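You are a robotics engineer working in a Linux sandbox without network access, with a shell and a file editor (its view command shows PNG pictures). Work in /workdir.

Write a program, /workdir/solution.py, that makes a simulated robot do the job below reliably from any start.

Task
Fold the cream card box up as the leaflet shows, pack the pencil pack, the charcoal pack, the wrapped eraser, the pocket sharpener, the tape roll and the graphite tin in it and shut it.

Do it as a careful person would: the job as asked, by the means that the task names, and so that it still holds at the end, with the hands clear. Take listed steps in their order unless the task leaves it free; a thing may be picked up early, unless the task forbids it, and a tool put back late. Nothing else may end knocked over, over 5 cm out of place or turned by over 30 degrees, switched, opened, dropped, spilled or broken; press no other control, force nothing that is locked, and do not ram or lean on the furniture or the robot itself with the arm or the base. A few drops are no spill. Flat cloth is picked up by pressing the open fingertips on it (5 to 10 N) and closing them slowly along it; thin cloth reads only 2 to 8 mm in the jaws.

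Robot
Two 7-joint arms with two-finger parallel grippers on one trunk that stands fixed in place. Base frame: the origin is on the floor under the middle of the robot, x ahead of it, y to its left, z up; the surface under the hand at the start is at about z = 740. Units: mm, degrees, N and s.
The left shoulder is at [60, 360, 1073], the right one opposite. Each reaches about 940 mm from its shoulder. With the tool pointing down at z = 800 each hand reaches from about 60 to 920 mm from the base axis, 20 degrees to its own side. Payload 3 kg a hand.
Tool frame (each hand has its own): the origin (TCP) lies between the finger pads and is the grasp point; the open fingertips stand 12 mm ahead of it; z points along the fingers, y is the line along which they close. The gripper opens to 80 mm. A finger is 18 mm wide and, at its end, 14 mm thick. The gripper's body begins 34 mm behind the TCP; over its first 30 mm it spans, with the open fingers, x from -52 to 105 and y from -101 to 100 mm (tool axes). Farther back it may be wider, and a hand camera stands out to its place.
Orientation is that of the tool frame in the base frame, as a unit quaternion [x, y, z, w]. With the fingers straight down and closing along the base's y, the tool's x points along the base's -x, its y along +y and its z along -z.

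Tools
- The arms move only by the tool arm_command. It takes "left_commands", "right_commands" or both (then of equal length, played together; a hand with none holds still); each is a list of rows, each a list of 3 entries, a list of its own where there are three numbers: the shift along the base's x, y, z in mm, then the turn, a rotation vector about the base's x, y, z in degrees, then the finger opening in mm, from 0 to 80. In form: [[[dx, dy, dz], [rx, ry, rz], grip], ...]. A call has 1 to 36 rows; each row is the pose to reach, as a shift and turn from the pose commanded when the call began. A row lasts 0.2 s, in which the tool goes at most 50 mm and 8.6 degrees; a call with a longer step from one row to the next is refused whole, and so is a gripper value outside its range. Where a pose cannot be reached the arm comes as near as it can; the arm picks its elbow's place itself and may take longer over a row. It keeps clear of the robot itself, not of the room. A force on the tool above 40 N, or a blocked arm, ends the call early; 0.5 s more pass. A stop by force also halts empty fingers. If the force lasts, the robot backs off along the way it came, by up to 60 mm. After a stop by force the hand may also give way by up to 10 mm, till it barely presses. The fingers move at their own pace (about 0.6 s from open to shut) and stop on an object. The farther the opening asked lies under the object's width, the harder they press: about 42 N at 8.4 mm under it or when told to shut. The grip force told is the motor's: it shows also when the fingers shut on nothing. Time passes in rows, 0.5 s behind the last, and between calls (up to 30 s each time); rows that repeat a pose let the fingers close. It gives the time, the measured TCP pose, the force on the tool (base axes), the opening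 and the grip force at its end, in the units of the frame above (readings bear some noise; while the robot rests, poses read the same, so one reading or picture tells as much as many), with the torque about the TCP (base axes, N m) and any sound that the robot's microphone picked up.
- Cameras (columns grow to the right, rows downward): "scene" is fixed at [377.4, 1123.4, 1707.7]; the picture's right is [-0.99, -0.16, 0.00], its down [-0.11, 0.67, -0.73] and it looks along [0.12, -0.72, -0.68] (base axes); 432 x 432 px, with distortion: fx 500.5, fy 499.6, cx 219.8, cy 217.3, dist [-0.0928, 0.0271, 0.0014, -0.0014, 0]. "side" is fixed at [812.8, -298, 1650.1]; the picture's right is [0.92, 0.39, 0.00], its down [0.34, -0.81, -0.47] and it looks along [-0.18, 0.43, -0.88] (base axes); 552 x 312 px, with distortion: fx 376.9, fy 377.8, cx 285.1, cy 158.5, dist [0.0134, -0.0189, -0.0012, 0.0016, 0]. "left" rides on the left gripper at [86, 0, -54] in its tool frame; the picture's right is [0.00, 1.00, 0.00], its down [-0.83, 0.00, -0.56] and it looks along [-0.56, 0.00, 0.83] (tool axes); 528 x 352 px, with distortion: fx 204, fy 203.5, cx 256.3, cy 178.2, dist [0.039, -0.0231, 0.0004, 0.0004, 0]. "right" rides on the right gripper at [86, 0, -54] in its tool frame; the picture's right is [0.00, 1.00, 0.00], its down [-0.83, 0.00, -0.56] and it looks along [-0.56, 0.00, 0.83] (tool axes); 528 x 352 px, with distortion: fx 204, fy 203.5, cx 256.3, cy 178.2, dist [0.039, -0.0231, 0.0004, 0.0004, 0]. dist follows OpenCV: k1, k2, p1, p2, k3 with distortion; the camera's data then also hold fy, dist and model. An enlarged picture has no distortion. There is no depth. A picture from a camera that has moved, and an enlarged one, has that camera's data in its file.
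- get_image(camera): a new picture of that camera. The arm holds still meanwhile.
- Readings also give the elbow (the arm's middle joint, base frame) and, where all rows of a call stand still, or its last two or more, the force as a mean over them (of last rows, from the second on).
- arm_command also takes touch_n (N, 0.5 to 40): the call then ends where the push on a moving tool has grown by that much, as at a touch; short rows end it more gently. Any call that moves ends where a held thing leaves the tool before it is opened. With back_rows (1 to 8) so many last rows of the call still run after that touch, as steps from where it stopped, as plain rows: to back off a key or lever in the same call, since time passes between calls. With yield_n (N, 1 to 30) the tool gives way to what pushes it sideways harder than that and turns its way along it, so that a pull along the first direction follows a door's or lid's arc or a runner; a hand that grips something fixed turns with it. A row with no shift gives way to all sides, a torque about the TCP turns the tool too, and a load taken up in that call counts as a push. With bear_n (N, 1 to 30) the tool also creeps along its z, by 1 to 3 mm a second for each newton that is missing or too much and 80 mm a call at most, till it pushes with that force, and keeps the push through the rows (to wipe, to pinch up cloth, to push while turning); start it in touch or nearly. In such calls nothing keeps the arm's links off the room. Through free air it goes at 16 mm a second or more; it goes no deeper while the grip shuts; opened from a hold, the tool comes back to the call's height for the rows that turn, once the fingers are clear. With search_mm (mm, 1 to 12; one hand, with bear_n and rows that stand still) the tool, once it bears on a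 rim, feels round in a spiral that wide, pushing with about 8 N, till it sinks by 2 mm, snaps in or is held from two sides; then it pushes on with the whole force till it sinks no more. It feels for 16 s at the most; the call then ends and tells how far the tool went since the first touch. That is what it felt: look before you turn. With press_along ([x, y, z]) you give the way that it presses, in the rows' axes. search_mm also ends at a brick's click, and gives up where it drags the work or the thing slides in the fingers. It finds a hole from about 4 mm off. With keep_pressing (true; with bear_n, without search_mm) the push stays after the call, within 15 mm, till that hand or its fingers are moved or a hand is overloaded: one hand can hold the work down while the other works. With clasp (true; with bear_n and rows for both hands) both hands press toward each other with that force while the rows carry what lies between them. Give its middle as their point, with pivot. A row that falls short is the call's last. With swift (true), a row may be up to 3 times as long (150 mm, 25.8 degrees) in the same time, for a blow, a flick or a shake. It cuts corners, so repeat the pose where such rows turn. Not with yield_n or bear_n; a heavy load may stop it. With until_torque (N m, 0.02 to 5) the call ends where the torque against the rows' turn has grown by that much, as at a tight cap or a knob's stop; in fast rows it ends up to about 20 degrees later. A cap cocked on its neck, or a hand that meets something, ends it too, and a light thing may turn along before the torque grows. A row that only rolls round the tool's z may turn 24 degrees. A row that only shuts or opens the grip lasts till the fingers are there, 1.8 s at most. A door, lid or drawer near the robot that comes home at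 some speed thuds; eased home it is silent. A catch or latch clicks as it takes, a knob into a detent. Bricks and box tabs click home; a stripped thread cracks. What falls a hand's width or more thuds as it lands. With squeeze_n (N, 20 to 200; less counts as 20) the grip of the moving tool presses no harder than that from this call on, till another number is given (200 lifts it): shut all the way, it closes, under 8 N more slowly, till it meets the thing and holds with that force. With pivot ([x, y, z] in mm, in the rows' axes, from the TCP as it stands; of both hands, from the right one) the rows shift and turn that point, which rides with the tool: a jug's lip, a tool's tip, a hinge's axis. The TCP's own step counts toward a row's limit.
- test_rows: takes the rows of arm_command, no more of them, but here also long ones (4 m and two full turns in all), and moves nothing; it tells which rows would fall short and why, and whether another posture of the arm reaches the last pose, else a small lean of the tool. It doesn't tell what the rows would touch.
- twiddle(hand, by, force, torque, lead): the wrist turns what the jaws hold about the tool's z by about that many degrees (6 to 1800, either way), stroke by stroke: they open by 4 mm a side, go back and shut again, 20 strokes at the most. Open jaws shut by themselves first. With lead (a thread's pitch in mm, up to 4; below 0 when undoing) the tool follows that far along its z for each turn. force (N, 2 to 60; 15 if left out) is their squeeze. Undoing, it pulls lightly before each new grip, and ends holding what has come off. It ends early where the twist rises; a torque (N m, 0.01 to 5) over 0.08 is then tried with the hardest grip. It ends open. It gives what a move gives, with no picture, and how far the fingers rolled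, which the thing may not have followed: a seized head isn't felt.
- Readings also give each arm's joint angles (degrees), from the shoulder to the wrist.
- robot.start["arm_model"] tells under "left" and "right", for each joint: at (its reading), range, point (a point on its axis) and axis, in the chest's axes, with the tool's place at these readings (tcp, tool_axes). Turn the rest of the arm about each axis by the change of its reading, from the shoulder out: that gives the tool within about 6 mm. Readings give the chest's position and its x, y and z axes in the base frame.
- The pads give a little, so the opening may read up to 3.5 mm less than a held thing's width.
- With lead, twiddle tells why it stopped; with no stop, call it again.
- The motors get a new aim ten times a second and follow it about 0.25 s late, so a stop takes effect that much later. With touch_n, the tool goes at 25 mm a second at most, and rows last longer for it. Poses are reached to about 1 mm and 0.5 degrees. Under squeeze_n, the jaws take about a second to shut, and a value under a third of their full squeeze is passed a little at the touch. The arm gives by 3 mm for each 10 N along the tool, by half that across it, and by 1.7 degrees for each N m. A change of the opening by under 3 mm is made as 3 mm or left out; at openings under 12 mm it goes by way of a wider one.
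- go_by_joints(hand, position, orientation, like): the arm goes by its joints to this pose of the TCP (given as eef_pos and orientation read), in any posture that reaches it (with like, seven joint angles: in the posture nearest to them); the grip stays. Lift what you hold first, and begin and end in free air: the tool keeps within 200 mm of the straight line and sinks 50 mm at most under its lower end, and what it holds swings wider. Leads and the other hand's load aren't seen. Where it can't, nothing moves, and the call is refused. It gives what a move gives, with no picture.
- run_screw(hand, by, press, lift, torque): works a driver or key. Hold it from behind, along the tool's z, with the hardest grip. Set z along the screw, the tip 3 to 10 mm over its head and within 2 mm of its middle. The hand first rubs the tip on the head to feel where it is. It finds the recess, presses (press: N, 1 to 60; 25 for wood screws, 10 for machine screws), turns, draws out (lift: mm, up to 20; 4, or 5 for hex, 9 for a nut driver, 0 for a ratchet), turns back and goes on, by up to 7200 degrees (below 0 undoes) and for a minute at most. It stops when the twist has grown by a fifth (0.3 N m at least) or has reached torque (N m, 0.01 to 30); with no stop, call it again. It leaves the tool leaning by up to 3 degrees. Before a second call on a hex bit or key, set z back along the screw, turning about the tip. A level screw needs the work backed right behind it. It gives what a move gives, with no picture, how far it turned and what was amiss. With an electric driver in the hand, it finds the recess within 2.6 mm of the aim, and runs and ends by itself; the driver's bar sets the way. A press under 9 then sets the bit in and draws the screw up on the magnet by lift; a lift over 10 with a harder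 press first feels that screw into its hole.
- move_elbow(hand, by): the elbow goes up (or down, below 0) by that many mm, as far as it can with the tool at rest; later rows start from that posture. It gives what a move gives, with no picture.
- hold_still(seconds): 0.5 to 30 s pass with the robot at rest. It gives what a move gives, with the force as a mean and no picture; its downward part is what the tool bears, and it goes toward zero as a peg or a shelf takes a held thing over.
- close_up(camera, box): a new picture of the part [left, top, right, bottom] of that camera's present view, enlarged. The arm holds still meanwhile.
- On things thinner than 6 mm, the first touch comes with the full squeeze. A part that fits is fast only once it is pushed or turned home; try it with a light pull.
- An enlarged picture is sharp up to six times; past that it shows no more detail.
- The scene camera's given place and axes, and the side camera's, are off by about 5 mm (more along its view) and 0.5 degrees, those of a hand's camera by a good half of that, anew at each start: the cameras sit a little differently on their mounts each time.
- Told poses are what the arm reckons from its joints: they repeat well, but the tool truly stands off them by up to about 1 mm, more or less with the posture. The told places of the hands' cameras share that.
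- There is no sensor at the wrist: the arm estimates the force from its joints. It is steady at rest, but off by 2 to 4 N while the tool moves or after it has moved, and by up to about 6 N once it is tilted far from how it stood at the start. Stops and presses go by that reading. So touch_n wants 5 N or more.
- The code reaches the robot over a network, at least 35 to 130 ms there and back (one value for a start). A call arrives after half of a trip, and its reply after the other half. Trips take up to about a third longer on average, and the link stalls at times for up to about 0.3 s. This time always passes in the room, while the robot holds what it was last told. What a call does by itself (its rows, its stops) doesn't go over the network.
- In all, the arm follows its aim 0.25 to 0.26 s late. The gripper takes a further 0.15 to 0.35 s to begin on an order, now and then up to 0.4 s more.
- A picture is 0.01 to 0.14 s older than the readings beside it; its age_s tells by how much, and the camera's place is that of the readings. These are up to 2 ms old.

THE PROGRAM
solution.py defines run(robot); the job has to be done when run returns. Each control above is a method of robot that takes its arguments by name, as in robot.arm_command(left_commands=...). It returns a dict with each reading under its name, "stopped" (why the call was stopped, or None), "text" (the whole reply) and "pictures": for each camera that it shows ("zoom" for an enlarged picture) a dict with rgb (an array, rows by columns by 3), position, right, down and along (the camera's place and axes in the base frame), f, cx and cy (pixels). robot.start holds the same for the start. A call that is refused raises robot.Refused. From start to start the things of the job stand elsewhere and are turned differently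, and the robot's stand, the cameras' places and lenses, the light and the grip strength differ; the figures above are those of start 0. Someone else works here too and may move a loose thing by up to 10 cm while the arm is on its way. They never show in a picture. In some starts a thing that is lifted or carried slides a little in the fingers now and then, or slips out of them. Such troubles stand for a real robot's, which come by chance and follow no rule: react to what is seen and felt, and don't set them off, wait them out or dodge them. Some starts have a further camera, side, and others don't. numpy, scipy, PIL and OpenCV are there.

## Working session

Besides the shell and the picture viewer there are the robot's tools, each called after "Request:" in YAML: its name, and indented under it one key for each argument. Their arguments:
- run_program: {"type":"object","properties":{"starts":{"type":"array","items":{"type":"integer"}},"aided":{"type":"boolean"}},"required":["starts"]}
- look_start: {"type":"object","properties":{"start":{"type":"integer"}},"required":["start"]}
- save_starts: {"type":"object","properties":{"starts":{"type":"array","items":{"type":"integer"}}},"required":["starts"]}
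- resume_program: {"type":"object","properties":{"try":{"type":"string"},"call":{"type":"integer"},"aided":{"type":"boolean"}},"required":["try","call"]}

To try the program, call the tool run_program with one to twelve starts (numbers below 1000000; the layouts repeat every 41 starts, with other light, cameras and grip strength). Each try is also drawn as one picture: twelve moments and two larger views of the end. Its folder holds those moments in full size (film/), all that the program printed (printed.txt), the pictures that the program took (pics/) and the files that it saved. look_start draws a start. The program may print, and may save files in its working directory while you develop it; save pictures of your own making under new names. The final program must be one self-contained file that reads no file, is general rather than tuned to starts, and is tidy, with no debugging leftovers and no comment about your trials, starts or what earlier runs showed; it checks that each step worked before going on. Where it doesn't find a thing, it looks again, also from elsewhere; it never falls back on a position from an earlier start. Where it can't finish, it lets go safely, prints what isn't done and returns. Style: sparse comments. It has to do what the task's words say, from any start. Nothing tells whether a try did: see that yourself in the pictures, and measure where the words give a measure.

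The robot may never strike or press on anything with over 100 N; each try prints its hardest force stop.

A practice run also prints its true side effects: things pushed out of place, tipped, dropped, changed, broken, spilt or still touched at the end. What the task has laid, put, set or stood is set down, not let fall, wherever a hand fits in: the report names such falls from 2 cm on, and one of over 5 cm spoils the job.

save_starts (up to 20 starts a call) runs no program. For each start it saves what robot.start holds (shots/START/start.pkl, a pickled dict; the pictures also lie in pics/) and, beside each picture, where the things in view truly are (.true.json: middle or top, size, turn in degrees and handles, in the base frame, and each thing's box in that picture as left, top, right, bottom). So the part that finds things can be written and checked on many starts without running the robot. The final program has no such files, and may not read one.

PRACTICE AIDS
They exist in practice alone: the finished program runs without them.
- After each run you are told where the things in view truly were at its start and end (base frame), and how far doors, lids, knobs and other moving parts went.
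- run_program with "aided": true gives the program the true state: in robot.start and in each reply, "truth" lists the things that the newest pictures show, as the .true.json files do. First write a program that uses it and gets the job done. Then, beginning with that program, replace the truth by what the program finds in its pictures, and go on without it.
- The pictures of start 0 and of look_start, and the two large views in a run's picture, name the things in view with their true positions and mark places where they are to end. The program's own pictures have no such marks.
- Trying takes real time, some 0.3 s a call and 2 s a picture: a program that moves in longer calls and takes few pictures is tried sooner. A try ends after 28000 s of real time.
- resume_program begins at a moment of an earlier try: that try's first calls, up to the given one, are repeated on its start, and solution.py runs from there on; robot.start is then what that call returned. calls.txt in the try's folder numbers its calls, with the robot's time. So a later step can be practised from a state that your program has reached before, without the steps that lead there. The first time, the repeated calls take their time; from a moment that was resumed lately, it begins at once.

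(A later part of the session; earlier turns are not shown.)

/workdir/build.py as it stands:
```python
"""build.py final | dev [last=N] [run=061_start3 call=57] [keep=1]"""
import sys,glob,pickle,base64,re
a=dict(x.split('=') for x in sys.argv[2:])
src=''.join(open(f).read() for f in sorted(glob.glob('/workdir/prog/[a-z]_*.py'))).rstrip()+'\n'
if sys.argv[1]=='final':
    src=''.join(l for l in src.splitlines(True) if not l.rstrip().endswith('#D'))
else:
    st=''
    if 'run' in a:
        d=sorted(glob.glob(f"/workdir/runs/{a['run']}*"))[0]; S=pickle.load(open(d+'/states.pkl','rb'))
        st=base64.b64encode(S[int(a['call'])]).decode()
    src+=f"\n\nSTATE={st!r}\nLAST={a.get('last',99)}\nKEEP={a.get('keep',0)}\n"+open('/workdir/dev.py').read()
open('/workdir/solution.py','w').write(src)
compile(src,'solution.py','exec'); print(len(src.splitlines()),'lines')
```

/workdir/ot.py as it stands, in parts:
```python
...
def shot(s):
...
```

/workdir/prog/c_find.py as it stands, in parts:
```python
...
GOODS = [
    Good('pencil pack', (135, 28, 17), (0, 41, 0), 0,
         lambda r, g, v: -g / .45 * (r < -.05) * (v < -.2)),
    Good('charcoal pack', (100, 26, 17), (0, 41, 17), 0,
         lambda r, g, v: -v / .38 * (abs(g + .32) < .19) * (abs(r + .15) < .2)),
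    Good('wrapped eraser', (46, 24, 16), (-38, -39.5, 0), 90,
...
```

```bash
cd /workdir && python3 build.py dev keep=1
```

```text
1720 lines
```

Request:
run_program:
  starts: [0,2,10,25]
  aided: true

```text
start 0: the program ran to its end; ended at 153 s after 80 calls; force stops 0; side effects: none; picture: runs/060_start0/film.png
truly, at the start (base frame, mm): cream card box middle [589.0, 243.0, 741.0], turned 46.0 degrees; pencil pack middle [607.0, -140.0, 753.0], turned -106.0 degrees; cream card box inside top [588.0, 245.0, 743.0], turned 46.0 degrees; charcoal pack middle [550.0, -114.0, 753.0], turned -106.0 degrees; wrapped eraser middle [502.0, -61.0, 753.0], turned -106.0 degrees; pocket sharpener middle [476.0, -153.0, 755.0], turned -106.0 degrees; tape roll middle [441.0, -43.0, 754.0], turned -106.0 degrees; graphite tin middle [414.0, -136.0, 754.0], turned -106.0 degrees; cream card box back wall middle [517.0, 313.0, 741.0], turned to -0.0 degrees (shut 90.0, open 0.0); cream card box right side middle [676.0, 334.0, 741.0], turned to 0.0 degrees (shut 90.0, open 0.0); cream card box right back ear middle [603.0, 403.0, 741.0], turned to 0.0 degrees (shut 90.0, open 0.0); goods tray middle [516.0, -115.0, 746.0], turned -106.0 degrees; cream card box front wall middle [662.0, 174.0, 741.0], turned to -0.0 degrees (shut 90.0, open 0.0); cream card box right front ear middle [750.0, 264.0, 741.0], turned to -0.0 degrees (shut 90.0, open 0.0); cream card box lid middle [448.0, 378.0, 741.0], turned to 0.0 degrees (shut 90.0, open 0.0); cream card box wall top middle [681.0, 156.0, 741.0], turned to -0.0 degrees (shut 90.0, open 0.0)
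truly, at the end (base frame, mm): cream card box middle [585.0, 241.0, 742.0], turned 47.0 degrees; pencil pack middle [607.0, -140.0, 753.0], turned -106.0 degrees; cream card box inside top [583.0, 242.0, 743.0], turned 47.0 degrees; charcoal pack middle [550.0, -114.0, 753.0], turned -106.0 degrees; wrapped eraser middle [502.0, -61.0, 753.0], turned -106.0 degrees; pocket sharpener middle [476.0, -153.0, 755.0], turned -106.0 degrees; tape roll middle [441.0, -43.0, 754.0], turned -106.0 degrees; graphite tin middle [414.0, -136.0, 754.0], turned -106.0 degrees; cream card box left side middle [516.0, 168.0, 765.0], turned to 92.4 degrees (shut 90.0, open 0.0); cream card box right side middle [654.0, 314.0, 765.0], turned to 93.0 degrees (shut 90.0, open 0.0); cream card box left front ear middle [575.0, 89.0, 766.0], turned to -34.5 degrees (shut 90.0, open 0.0); cream card box left back ear middle [436.0, 222.0, 766.0], turned to -35.3 degrees (shut 90.0, open 0.0); cream card box right back ear middle [595.0, 390.0, 766.0], turned to -35.8 degrees (shut 90.0, open 0.0); cream card box right front ear middle [736.0, 259.0, 766.0], turned to -34.8 degrees (shut 90.0, open 0.0); cream card box back wall middle [512.0, 310.0, 742.0], turned to 0.0 degrees (shut 90.0, open 0.0); cream card box front wall middle [658.0, 172.0, 742.0], turned to 0.0 degrees (shut 90.0, open 0.0)
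truly, parts that move: cream card box back wall turns from 90 (shut) to 0 (open) degrees: -0 at the start, -0 to -0 on the way, 0 at the end; cream card box right side turns from 90 (shut) to 0 (open) degrees: 0 at the start, 0 to 157.7 on the way, 93 at the end; cream card box right back ear turns from 90 (shut) to 0 (open) degrees: 0 at the start, -65.2 to 0 on the way, -35.8 at the end; cream card box front wall turns from 90 (shut) to 0 (open) degrees: -0 at the start, -0 to -0 on the way, 0 at the end; cream card box right front ear turns from 90 (shut) to 0 (open) degrees: -0 at the start, -63.6 to -0 on the way, -34.8 at the end; cream card box lid turns from 90 (shut) to 0 (open) degrees: 0 at the start, 0 to 0 on the way, 0 at the end; cream card box wall top turns from 90 (shut) to 0 (open) degrees: -0 at the start, -0 to -0 on the way, -0 at the end; cream card box left side turns from 90 (shut) to 0 (open) degrees: 0 at the start, 0 to 156.6 on the way, 92.4 at the end
CRASH t):
                 ~~~~~~~~~~~^^^^^^^^
  File "solution.py", line 1171, in routes
    for spin in [spin] + [spin - 360 * np.sign(spin)] * (abs(spin) > 110):
                         ~~~~~~~~~~~~~~~~~~~~~~~~~~~~~^~~~~~~~~~~~~~~~~~~
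TypeError: can't multiply sequence by non-int of type 'numpy.bool'

start 2: the program ran to its end; ended at 147 s after 79 calls; force stops 0; side effects: none; picture: runs/060_start2/film.png
truly, at the start (base frame, mm): cream card box middle [540.0, 159.0, 741.0], turned -94.0 degrees; pencil pack middle [459.0, -186.0, 753.0], turned 105.0 degrees; cream card box inside top [542.0, 159.0, 743.0], turned -94.0 degrees; charcoal pack middle [521.0, -179.0, 753.0], turned 105.0 degrees; wrapped eraser middle [590.0, -200.0, 753.0], turned 105.0 degrees; pocket sharpener middle [565.0, -108.0, 755.0], turned 105.0 degrees; tape roll middle [652.0, -184.0, 754.0], turned 105.0 degrees; graphite tin middle [627.0, -91.0, 754.0], turned 105.0 degrees; cream card box back wall middle [640.0, 152.0, 741.0], turned to -0.0 degrees (shut 90.0, open 0.0); goods tray middle [551.0, -161.0, 746.0], turned 105.0 degrees; cream card box lid middle [735.0, 147.0, 741.0], turned to 0.0 degrees (shut 90.0, open 0.0); cream card box left back ear middle [647.0, 277.0, 741.0], turned to 0.0 degrees (shut 90.0, open 0.0); cream card box right back ear middle [632.0, 28.0, 741.0], turned to 0.0 degrees (shut 90.0, open 0.0); cream card box left side middle [548.0, 284.0, 741.0], turned to 0.0 degrees (shut 90.0, open 0.0); cream card box right side middle [532.0, 34.0, 741.0], turned to 0.0 degrees (shut 90.0, open 0.0); cream card box left lid wing middle [745.0, 261.0, 741.0], turned to 0.0 degrees (shut 90.0, open 0.0)
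truly, at the end (base frame, mm): cream card box middle [539.0, 158.0, 742.0], turned -94.0 degrees; pencil pack middle [459.0, -186.0, 753.0], turned 105.0 degrees; cream card box inside top [541.0, 158.0, 743.0], turned -94.0 degrees; charcoal pack middle [521.0, -179.0, 753.0], turned 105.0 degrees; wrapped eraser middle [590.0, -200.0, 753.0], turned 105.0 degrees; pocket sharpener middle [565.0, -108.0, 755.0], turned 105.0 degrees; tape roll middle [652.0, -184.0, 754.0], turned 105.0 degrees; graphite tin middle [627.0, -91.0, 754.0], turned 105.0 degrees; cream card box right side middle [533.0, 58.0, 765.0], turned to 92.3 degrees (shut 90.0, open 0.0); cream card box left side middle [546.0, 258.0, 765.0], turned to 92.9 degrees (shut 90.0, open 0.0); cream card box right back ear middle [627.0, 37.0, 766.0], turned to -35.2 degrees (shut 90.0, open 0.0); cream card box right front ear middle [434.0, 48.0, 766.0], turned to -33.2 degrees (shut 90.0, open 0.0); cream card box left front ear middle [450.0, 281.0, 766.0], turned to -34.1 degrees (shut 90.0, open 0.0); cream card box left back ear middle [641.0, 268.0, 766.0], turned to -36.4 degrees (shut 90.0, open 0.0); cream card box front wall middle [439.0, 165.0, 742.0], turned to 0.0 degrees (shut 90.0, open 0.0); cream card box back wall middle [639.0, 152.0, 742.0], turned to 0.0 degrees (shut 90.0, open 0.0)
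truly, parts that move: cream card box back wall turns from 90 (shut) to 0 (open) degrees: -0 at the start, -0 to -0 on the way, 0 at the end; cream card box lid turns from 90 (shut) to 0 (open) degrees: 0 at the start, 0 to 0 on the way, 0 at the end; cream card box left back ear turns from 90 (shut) to 0 (open) degrees: 0 at the start, -66.3 to 0 on the way, -36.4 at the end; cream card box right back ear turns from 90 (shut) to 0 (open) degrees: 0 at the start, -64.7 to 0 on the way, -35.2 at the end; cream card box left side turns from 90 (shut) to 0 (open) degrees: 0 at the start, 0 to 157 on the way, 92.9 at the end; cream card box right side turns from 90 (shut) to 0 (open) degrees: 0 at the start, 0 to 156.5 on the way, 92.3 at the end; cream card box left lid wing turns from 90 (shut) to 0 (open) degrees: 0 at the start, 0 to 0 on the way, 0 at the end; cream card box left front ear turns from 90 (shut) to 0 (open) degrees: -0 at the start, -62.3 to -0 on the way, -34.1 at the end
CRASH t):
                 ~~~~~~~~~~~^^^^^^^^
  File "solution.py", line 1171, in routes
    for spin in [spin] + [spin - 360 * np.sign(spin)] * (abs(spin) > 110):
                         ~~~~~~~~~~~~~~~~~~~~~~~~~~~~~^~~~~~~~~~~~~~~~~~~
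TypeError: can't multiply sequence by non-int of type 'numpy.bool'

start 10: the program ran to its end; ended at 153 s after 80 calls; force stops 0; side effects: none; picture: runs/060_start10/film.png
truly, at the start (base frame, mm): cream card box middle [423.0, 220.0, 741.0], turned 16.0 degrees; pencil pack middle [544.0, -135.0, 753.0], turned 10.0 degrees; cream card box inside top [422.0, 222.0, 743.0], turned 16.0 degrees; charcoal pack middle [545.0, -198.0, 753.0], turned 10.0 degrees; wrapped eraser middle [519.0, -265.0, 753.0], turned 10.0 degrees; pocket sharpener middle [613.0, -248.0, 755.0], turned 10.0 degrees; tape roll middle [531.0, -328.0, 754.0], turned 10.0 degrees; graphite tin middle [625.0, -311.0, 754.0], turned 10.0 degrees; goods tray middle [561.0, -229.0, 746.0], turned 10.0 degrees; cream card box right front ear middle [572.0, 157.0, 741.0], turned to -0.0 degrees (shut 90.0, open 0.0); cream card box inner wall middle [466.0, 73.0, 741.0], turned to -0.0 degrees (shut 90.0, open 0.0); cream card box wall top middle [459.0, 98.0, 741.0], turned to -0.0 degrees (shut 90.0, open 0.0); cream card box front wall middle [451.0, 124.0, 741.0], turned to -0.0 degrees (shut 90.0, open 0.0); cream card box right side middle [543.0, 255.0, 741.0], turned to 0.0 degrees (shut 90.0, open 0.0); box leaflet middle [894.0, 239.0, 873.0], turned -86.0 degrees; cream card box right back ear middle [514.0, 351.0, 741.0], turned to 0.0 degrees (shut 90.0, open 0.0)
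truly, at the end (base frame, mm): cream card box middle [419.0, 217.0, 742.0], turned 16.0 degrees; pencil pack middle [544.0, -135.0, 753.0], turned 10.0 degrees; cream card box inside top [419.0, 219.0, 743.0], turned 16.0 degrees; charcoal pack middle [545.0, -198.0, 753.0], turned 10.0 degrees; wrapped eraser middle [519.0, -265.0, 753.0], turned 10.0 degrees; pocket sharpener middle [613.0, -248.0, 755.0], turned 10.0 degrees; tape roll middle [531.0, -328.0, 754.0], turned 10.0 degrees; graphite tin middle [625.0, -311.0, 754.0], turned 10.0 degrees; cream card box right side middle [516.0, 245.0, 765.0], turned to 93.0 degrees (shut 90.0, open 0.0); cream card box left side middle [323.0, 190.0, 765.0], turned to 92.5 degrees (shut 90.0, open 0.0); cream card box right back ear middle [505.0, 340.0, 766.0], turned to -36.4 degrees (shut 90.0, open 0.0); cream card box right front ear middle [559.0, 156.0, 766.0], turned to -34.5 degrees (shut 90.0, open 0.0); cream card box left back ear middle [282.0, 276.0, 766.0], turned to -36.3 degrees (shut 90.0, open 0.0); cream card box left front ear middle [334.0, 91.0, 766.0], turned to -33.8 degrees (shut 90.0, open 0.0); cream card box back wall middle [392.0, 314.0, 742.0], turned to 0.0 degrees (shut 90.0, open 0.0); cream card box front wall middle [447.0, 121.0, 742.0], turned to 0.0 degrees (shut 90.0, open 0.0)
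truly, parts that move: cream card box right front ear turns from 90 (shut) to 0 (open) degrees: -0 at the start, -62.9 to -0 on the way, -34.5 at the end; cream card box inner wall turns from 90 (shut) to 0 (open) degrees: -0 at the start, -0 to -0 on the way, 0 at the end; cream card box wall top turns from 90 (shut) to 0 (open) degrees: -0 at the start, -0 to -0 on the way, 0 at the end; cream card box front wall turns from 90 (shut) to 0 (open) degrees: -0 at the start, -0 to -0 on the way, 0 at the end; cream card box right side turns from 90 (shut) to 0 (open) degrees: 0 at the start, 0 to 157.5 on the way, 93 at the end; cream card box right back ear turns from 90 (shut) to 0 (open) degrees: 0 at the start, -66 to 0 on the way, -36.4 at the end; cream card box back wall turns from 90 (shut) to 0 (open) degrees: -0 at the start, -0 to -0 on the way, 0 at the end; cream card box right lid wing turns from 90 (shut) to 0 (open) degrees: 0 at the start, 0 to 0 on the way, 0 at the end
CRASH t):
                 ~~~~~~~~~~~^^^^^^^^
  File "solution.py", line 1171, in routes
    for spin in [spin] + [spin - 360 * np.sign(spin)] * (abs(spin) > 110):
                         ~~~~~~~~~~~~~~~~~~~~~~~~~~~~~^~~~~~~~~~~~~~~~~~~
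TypeError: can't multiply sequence by non-int of type 'numpy.bool'

start 25: the program ran to its end; ended at 156 s after 82 calls; force stops 0; side effects: none; picture: runs/060_start25/film.png
truly, at the start (base frame, mm): cream card box middle [605.0, 115.0, 741.0], turned 45.0 degrees; pencil pack middle [596.0, -247.0, 753.0], turned 84.0 degrees; cream card box inside top [604.0, 116.0, 743.0], turned 45.0 degrees; charcoal pack middle [657.0, -264.0, 753.0], turned 84.0 degrees; wrapped eraser middle [713.0, -308.0, 753.0], turned 84.0 degrees; pocket sharpener middle [724.0, -213.0, 755.0], turned 84.0 degrees; tape roll middle [777.0, -315.0, 754.0], turned 84.0 degrees; graphite tin middle [788.0, -220.0, 754.0], turned 84.0 degrees; cream card box right side middle [693.0, 203.0, 741.0], turned to 0.0 degrees (shut 90.0, open 0.0); cream card box back wall middle [534.0, 185.0, 741.0], turned to -0.0 degrees (shut 90.0, open 0.0); cream card box right back ear middle [622.0, 273.0, 741.0], turned to 0.0 degrees (shut 90.0, open 0.0); cream card box front wall middle [676.0, 44.0, 741.0], turned to -0.0 degrees (shut 90.0, open 0.0); cream card box right front ear middle [766.0, 131.0, 741.0], turned to -0.0 degrees (shut 90.0, open 0.0); cream card box wall top middle [695.0, 25.0, 741.0], turned to -0.0 degrees (shut 90.0, open 0.0); cream card box right lid wing middle [545.0, 336.0, 741.0], turned to 0.0 degrees (shut 90.0, open 0.0); cream card box lid middle [467.0, 252.0, 741.0], turned to -0.0 degrees (shut 90.0, open 0.0)
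truly, at the end (base frame, mm): cream card box middle [602.0, 115.0, 742.0], turned 45.0 degrees; pencil pack middle [596.0, -247.0, 753.0], turned 84.0 degrees; cream card box inside top [601.0, 117.0, 743.0], turned 45.0 degrees; charcoal pack middle [657.0, -264.0, 753.0], turned 84.0 degrees; wrapped eraser middle [713.0, -308.0, 753.0], turned 84.0 degrees; pocket sharpener middle [724.0, -213.0, 755.0], turned 84.0 degrees; tape roll middle [777.0, -315.0, 754.0], turned 84.0 degrees; graphite tin middle [788.0, -220.0, 754.0], turned 84.0 degrees; cream card box left side middle [531.0, 44.0, 765.0], turned to 92.2 degrees (shut 90.0, open 0.0); cream card box right side middle [673.0, 187.0, 765.0], turned to 92.6 degrees (shut 90.0, open 0.0); cream card box right front ear middle [753.0, 129.0, 766.0], turned to -34.3 degrees (shut 90.0, open 0.0); cream card box right back ear middle [617.0, 264.0, 766.0], turned to -36.0 degrees (shut 90.0, open 0.0); cream card box left front ear middle [587.0, -36.0, 766.0], turned to -35.3 degrees (shut 90.0, open 0.0); cream card box left back ear middle [453.0, 101.0, 765.0], turned to -34.2 degrees (shut 90.0, open 0.0); cream card box front wall middle [673.0, 45.0, 742.0], turned to 0.0 degrees (shut 90.0, open 0.0); cream card box back wall middle [531.0, 186.0, 742.0], turned to 0.0 degrees (shut 90.0, open 0.0)
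truly, parts that move: cream card box right side turns from 90 (shut) to 0 (open) degrees: 0 at the start, 0 to 157.4 on the way, 92.6 at the end; cream card box back wall turns from 90 (shut) to 0 (open) degrees: -0 at the start, -0 to -0 on the way, 0 at the end; cream card box right back ear turns from 90 (shut) to 0 (open) degrees: 0 at the start, -65.7 to 0 on the way, -36 at the end; cream card box front wall turns from 90 (shut) to 0 (open) degrees: -0 at the start, -0 to -0 on the way, 0 at the end; cream card box right front ear turns from 90 (shut) to 0 (open) degrees: -0 at the start, -63.1 to -0 on the way, -34.3 at the end; cream card box wall top turns from 90 (shut) to 0 (open) degrees: -0 at the start, -0 to -0 on the way, 0 at the end; cream card box right lid wing turns from 90 (shut) to 0 (open) degrees: 0 at the start, 0 to 0 on the way, 0 at the end; cream card box lid turns from 90 (shut) to 0 (open) degrees: -0 at the start, -0 to -0 on the way, -0 at the end
CRASH t):
                 ~~~~~~~~~~~^^^^^^^^
  File "solution.py", line 1171, in routes
    for spin in [spin] + [spin - 360 * np.sign(spin)] * (abs(spin) > 110):
                         ~~~~~~~~~~~~~~~~~~~~~~~~~~~~~^~~~~~~~~~~~~~~~~~~
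TypeError: can't multiply sequence by non-int of type 'numpy.bool'
```

```bash
cd /workdir && cat t3_.py; cat ot.py; cat runs/060_start0/log.txt | cut -c1-220; ls shots | wc -l
```

```text
from ot import *
# offline planning with true surroundings
def log(*a): print('     ',*a)
class TrueSur(Surround):
    def __init__(s,T,edge):
        t=T['goods tray']; s.tray=Box((*t['centre'][:2],t['yaw'])); s.half=vec(115,140)+3; s.edge=edge
        tall=np.zeros((len(s.XS),len(s.YS)),np.uint8)
        tall[s.XS>800]=1
        s.room=cv2.distanceTransform(1-tall,cv2.DIST_L2,5)*s.CELL
class R: pass
def mk(s):
    st,T,V,box=shot(s); r=R(); r.start=st; j=Job(r); j.box=box; j.surround=TrueSur(T,380); return j,T
OPEN={f'{s} {p}':90 for s in SIDE.values() for p in ('side','front ear','back ear')}
def one(s):
    if 'goods tray' not in shot(s)[1]: return s,
    j,T=mk(s); out=[]; t0=time.time()
    def slide(target):
        out.append(np.array(target)); j.box=j.box.at(target)
    j.slide=slide
    j.box=j.box.folded({**OPEN,**{k:-33 for k in OPEN if 'ear' in k}})
    j.settle(j.wall_phases(EARS),LID_LEFT)
    return s,out,[round(j.best_plan(o,j.box)[0]) for o in j.wall_phases(EARS)],round(j.room_for(j.box)),T['goods tray']['centre'][:2],round(time.time()-t0)
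if __name__=='__main__':
    from multiprocessing import Pool
    with Pool(2) as P:
        for r in P.imap(one,[0,2,3,18,23,24,33,35]): print(*r)
import pickle,json,time,sys,glob,os
for f in sorted(glob.glob('/workdir/prog/[a-z]_*.py')): exec(''.join(l for l in open(f) if not l.rstrip().endswith('#D')))
np.set_printoptions(precision=1,suppress=True,linewidth=200)
def shot(s):
    st=pickle.load(open(f'/workdir/shots/{s}/start.pkl','rb')); T={}
    for f in glob.glob(f'/workdir/shots/{s}/pics/*.true.json'): T.update({t['name']:t for t in json.load(open(f))['things']})
    V=[]
    for h in HANDS:
        R=Rotation.from_quat(st[h+'_orientation']).as_matrix()
        V.append(View(st['pictures'][h],h))
        for k in SIDE: V[-1].hide((finger_points(k,80)+TIP)@R.T+st[h+'_eef_pos'])
    t=T['cream card box']
    return st,T,V,Box((*t['centre'][:2],t['yaw']))
def rviews(run):
    d=sorted(glob.glob(f'/workdir/runs/{run}*'))[0]; R=pickle.load(open(d+'/views.pkl','rb'))
    F=[f for f in sorted(glob.glob(d+'/pics/*.png'),key=lambda f:int(os.path.basename(f).split('_')[0])) if not os.path.basename(f).startswith('000') and f.endswith(('left.png','right.png'))]
    F=F[-len(R):] if len(F)>len(R) else F
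    REP={}
    for l in open(d+'/replies.txt'):
        j=json.loads(l); REP[j['n']]=j
    ST=shot(int(d.split('start')[-1])%41%40)[0]
    for r,f in zip(R,F):
        r['picture']['rgb']=cv2.imread(f)[...,::-1]; r['file']=f
        r['box']=Box(r['place'],r['folds'])
        class Fake:
            start=ST
            def get_image(s,camera): return {'pictures':{camera:r['picture']}}
        rig=Rig(Fake()); rig.last=REP[r['n']-1] if 'left_eef_pos' in REP.get(r['n']-1,{}) else REP[max(k for k in REP if k<r['n'] and 'left_eef_pos' in REP[k])]
        rig.trims[r['hand']]=r['trim']; r['view']=rig.view(r['hand']); r['tipz']=r['tip'][2]-740
        t=r['truth'].get('cream card box')
        if t: r['true']=Box((*t['centre'][:2],t['yaw']),{k[15:].replace('lid wing','wing').replace('lid flap','flap'):v['now'] for k,v in r['truth'].items() if 'now' in v})
    return R
def draw(box,v,k=2):
    im=cv2.resize((v.rgb-5).clip(0,255).astype(np.uint8)[...,::-1],None,fx=k,fy=k,interpolation=cv2.INTER_CUBIC)
    im[cv2.resize(v.free,None,fx=k,fy=k)==0]//=2
    e=Edges(box,v); o,s=e.search(2)
    for uv,a,b in zip(e.uv,o,s): cv2.circle(im,tuple((((uv+.5)*k-.5)*16).astype(int)),20,(0,160,0) if abs(a)<1.2 and b>.05 else (0,0,255),-1,cv2.LINE_AA,4)
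    return im
def grid(ims,cols,out='/tmp/m.png'):
    ims=list(ims)+[ims[0]*0]*(-len(ims)%cols)
    cv2.imwrite(out,np.vstack([np.hstack(ims[i:i+cols]) for i in range(0,len(ims),cols)]))
  0     0 ===== 0 find the box and the goods (real 0 cpu 1)
 12    19 calibrated [588.8 243.2  46.4]  (np.float64(1499.4590003736582), np.int64(2015)) box[-0.  -0.3]-0.4/0 
 14    23   spot wrapped eraser [502.  -59.9 745.   74.1] 0.82 err [-0.   1.1  0. ] 0 tilt 0
 14    23   spot pocket sharpener [ 476.9 -152.9  745.    75. ] 0.88 err [0.9 0.1 0. ] 1 tilt 0
 14    23   spot tape roll [440.9 -43.1 745.   41.8] 0.93 err [-0.1 -0.1  0. ] -32 tilt 0
 14    23   spot graphite tin [ 413.7 -134.6  745.    18.6] 0.82 err [-0.3  1.4  0. ] -55 tilt 0
 14    23   spot pencil pack [ 607.  -140.3  745.    73.7] 0.84 err [ 0.  -0.3  0. ] -0 tilt 0
 14    23   spot charcoal pack [ 550.9 -114.   745.    74.3] 0.91 err [ 0.9 -0.   0. ] 0 tilt 0
 14    23 surround [ 513.9 -112.1   73.7] [115.8 140.3] 172.0 [516.0, -115.0, 746.0]
 14    23 ===== 1 fold side 1 (real 38 cpu 12)
 14    23   stage 16 [ -51.   45.   60.  110.  -46.   56. -193.] [ 33.  44.  15.  86.  18.  44. -17.]
 14    23   go ['left', 'right'] 25
 19    34   look [588.4 244.5  46.4]  [324.9 446. ] | box[-0.7 -1.5]-0.4/0 
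 25    43 press     L[116.2  -0.8 133.2][ 0.5 -0.2  1. ]80 R[-54.1  -0.6   6.7][-8.4 -0.6 27.9]0 box[ 0.7 -1.5]-0.4/0 
 26    43   look [589.8 245.   46.4]  [129.2 164. ] | box[-0.6 -0.9]-0.4/0 
 31    52 pre       L[108.6   1.1   2.9][15.  -2.6  1. ]80 R[-54.2  -0.6   6.7][-8.3 -0.9 27.9]0 box[ 0.7 -1.5]0.6/0 
 32    56 lifted    L[95.4  1.8 35. ][12.   2.7  4.8]80 R[-54.1  -0.6   6.7][-7.7 -1.  27.6]0 box[ 0.  -0.8]0.6/0 Rs=45
 36    69 over      L[86.5  0.8 27.4][1.1 2.3 3.4]0 R[-54.1  -0.6   6.7][-7.2 -0.9 27.4]0 box[ 0.  -0.8]0.6/0 Rs=132
 43    81 held      L[76.7 -0.1 13.8][ 2.5  8.9 16.1]0 R[-54.   -0.6   6.7][-6.4 -1.2 26.9]0 box[ 0.7 -1.5]0.6/0 RB=-65 RF=-64 Rs=158
 47    87   look [587.5 244.1  46.7] RB=-34 RF=-33 Rs=94 [336.2 663. ] [32.5 74. ] [27. 60.] [11.2 53. ] | box[-0.4 -1.1]0.3/0 RB=-36 RF=-35 Rs=93
 47    87 ===== 2 fold side 2 (real 130 cpu 20)
 47    87   stage 4 [ 12.  46.  45.  95. -39.  53. -65.] [ -58.   34.   60.  131.  -17.   23. -122.]
 47    87   go ['left', 'right'] 25
 52   100   look [587.9 241.9  46.8] RB=-34 RF=-35 Rs=94 [327.1 518. ] | box[0.9 0.7]0.2/0 RB=-36 RF=-35 Rs=93
 58   110 press     L[55.  -0.1  6.4][ 4.6  1.9 31. ]0 R[-115.7    1.9  132.6][ 0.7 -0.9 -0.4]80 box[0.9 0.7]0.2/0 RB=-36 RF=-35 Rs=93
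 59   110   look [587.5 242.8  46.7] RB=-34 RF=-35 Rs=94 [101.7 133. ] | box[ 0.5 -0.3]0.3/0 RB=-36 RF=-35 Rs=93
 64   118 pre       L[55.  -0.1  6.5][ 5.3  1.6 30. ]0 R[-106.7    0.7    2.1][-16.1  -3.    6.1]80 box[0.9 0.7]0.2/0 RB=-36 RF=-35 Rs=93
 65   122 lifted    L[55.  -0.1  6.5][ 5.6  1.3 29.7]0 R[-93.8   0.3  33.5][-17.4  -1.8   9.9]80 box[ 1.6 -0. ]0.2/0 Ls=43 RB=-36 RF=-35 Rs=93
 69   136 over      L[55.  -0.1  6.4][ 4.7  2.  30.9]0 R[-85.8   0.1  27.3][-2.1 -1.8  3.5]0 box[ 1.6 -0. ]0.2/0 Ls=130 RB=-36 RF=-35 Rs=93
 76   147 held      L[55.  -0.2  6.5][ 4.6  1.6 30.7]0 R[-77.6   0.1  13.3][ 3.3 -1.8 12.3]0 box[ 1.6 -0. ]0.2/0 LB=-65 LF=-64 Ls=156 RB=-36 RF=-35 Rs=93
 80   152   look [584.  239.8  46.6] LB=-35 LF=-34 Ls=93 RB=-35 RF=-35 Rs=94 [323.8 523. ] [25. 42.] [37.7 60. ] [32.8 57. ] | box[1.6 0.1]0.4/0 LB=-35 LF=-34 Ls=92 RB=-36 RF=-35 Rs=93
 80   152 ===== 3 fold the left back ear (real 220 cpu 24)
 80   152   settle 75.0 [520. 240. -15.]
 80   152 Traceback (most recent call last):
  File "solution.py", line 1711, in run
    job.persist(step)
    ~~~~~~~~~~~^^^^^^
  File "solution.py", line 1570, in persist
    return step()
  File "solution.py", line 1312, in fold_ear
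    self.settle(self.wall_phases(EARS[EARS.index((m, e)):]), LID_LEFT)
    ~~~~~~~~~~~^^^^^^^^^^^^^^^^^^^^^^^^^^^^^^^^^^^^^^^^^^^^^^^^^^^^^^^
  File "solution.py", line 1165, in settle
    self.slide(target)
    ~~~~~~~~~~^^^^^^^^
  File "solution.py", line 1188, in slide
    for route in self.routes(target):
                 ~~~~~~~~~~~^^^^^^^^
  File "solution.py", line 1171, in routes
    for spin in [spin] + [spin - 360 * np.sign(spin)] * (abs(spin) > 110):
                         ~~~~~~~~~~~~~~~~~~~~~~~~~~~~~^~~~~~~~~~~~~~~~~~~
TypeError: can't multiply sequence by non-int of type 'numpy.bool'

40
```

```bash
cd /workdir && python3 - <<'E'
from ot import *
for s in range(40):
    st,T,V,box=shot(s)
    l=T.get('box leaflet'); t=T.get('goods tray')
    print(s,box.place, 'tray',t and (t['centre'][:2],t['yaw']),'leaf',l and (l['centre'],l['yaw'],l.get('size')), [k for k in T if 'box' not in k and k not in [g.name for g in GOODS] and k!='goods tray'])
E
```

```text
0 [589. 243.  46.] tray ([516.0, -115.0], -106.0) leaf None []
1 [604. 263.  32.] tray ([586.0, -180.0], 124.0) leaf None []
2 [540. 159. -94.] tray ([551.0, -161.0], 105.0) leaf None []
3 [580. 240. -54.] tray ([607.0, -150.0], 161.0) leaf None []
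4 [466.  93. -84.] tray ([480.0, -272.0], -104.0) leaf None []
5 [485.  79. -68.] tray ([520.0, -263.0], -104.0) leaf None []
6 [ 527.  214. -111.] tray None leaf None []
7 [572. 200. -91.] tray ([582.0, -273.0], -86.0) leaf None []
8 [ 538.  152. -113.] tray ([552.0, -380.0], 56.0) leaf None []
9 [472. 158. -81.] tray ([578.0, -216.0], -178.0) leaf None []
10 [423. 220.  16.] tray ([561.0, -229.0], 10.0) leaf ([894.0, 239.0, 873.0], -86.0, [420.0, 193.0, 265.0]) []
11 [648. 203. -13.] tray ([629.0, -171.0], -155.0) leaf None []
12 [ 418.  202. -110.] tray None leaf None []
13 [551. 152. -81.] tray ([662.0, -209.0], 167.0) leaf None []
14 [429. 121.  18.] tray ([610.0, -163.0], 103.0) leaf None []
15 [536. 203. -27.] tray None leaf None []
16 [ 649.  295. -163.] tray ([527.0, -179.0], 8.0) leaf None []
17 [578. 221. -43.] tray None leaf None []
18 [536. 234. -98.] tray ([545.0, -152.0], -133.0) leaf None []
19 [444. 122. -31.] tray ([498.0, -279.0], -78.0) leaf None []
20 [601. 137.  -3.] tray ([659.0, -231.0], 26.0) leaf None []
21 [568.  88. -85.] tray ([538.0, -319.0], -1.0) leaf None []
22 [636.  48.   0.] tray ([562.0, -326.0], 178.0) leaf None []
23 [592. 189.   0.] tray ([528.0, -214.0], -153.0) leaf None []
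24 [650. 244.  -4.] tray ([595.0, -114.0], -103.0) leaf None []
25 [605. 115.  45.] tray None leaf None []
26 [475. 154. -90.] tray None leaf None []
27 [635. 130.  22.] tray None leaf None []
28 [556.  38. -94.] tray ([460.0, -338.0], -146.0) leaf None []
29 [544. 139. -90.] tray ([486.0, -254.0], -179.0) leaf None []
30 [ 476.   35. -111.] tray ([522.0, -360.0], 99.0) leaf None []
31 [587. 102. -80.] tray ([535.0, -257.0], -100.0) leaf None []
32 [ 501.  239. -117.] tray ([589.0, -150.0], -73.0) leaf None []
33 [554. 275.  -1.] tray ([562.0, -90.0], 93.0) leaf None []
34 [479. -44.  16.] tray None leaf None []
35 [ 546.  207. -102.] tray ([649.0, -135.0], -72.0) leaf None []
36 [ 512.  149. -102.] tray ([523.0, -182.0], 157.0) leaf None []
37 [513. 277. -74.] tray ([426.0, -181.0], 46.0) leaf None []
38 [ 514.  250. -142.] tray ([592.0, -190.0], -176.0) leaf None []
39 [479.  95. -60.] tray ([522.0, -342.0], 139.0) leaf None []
```

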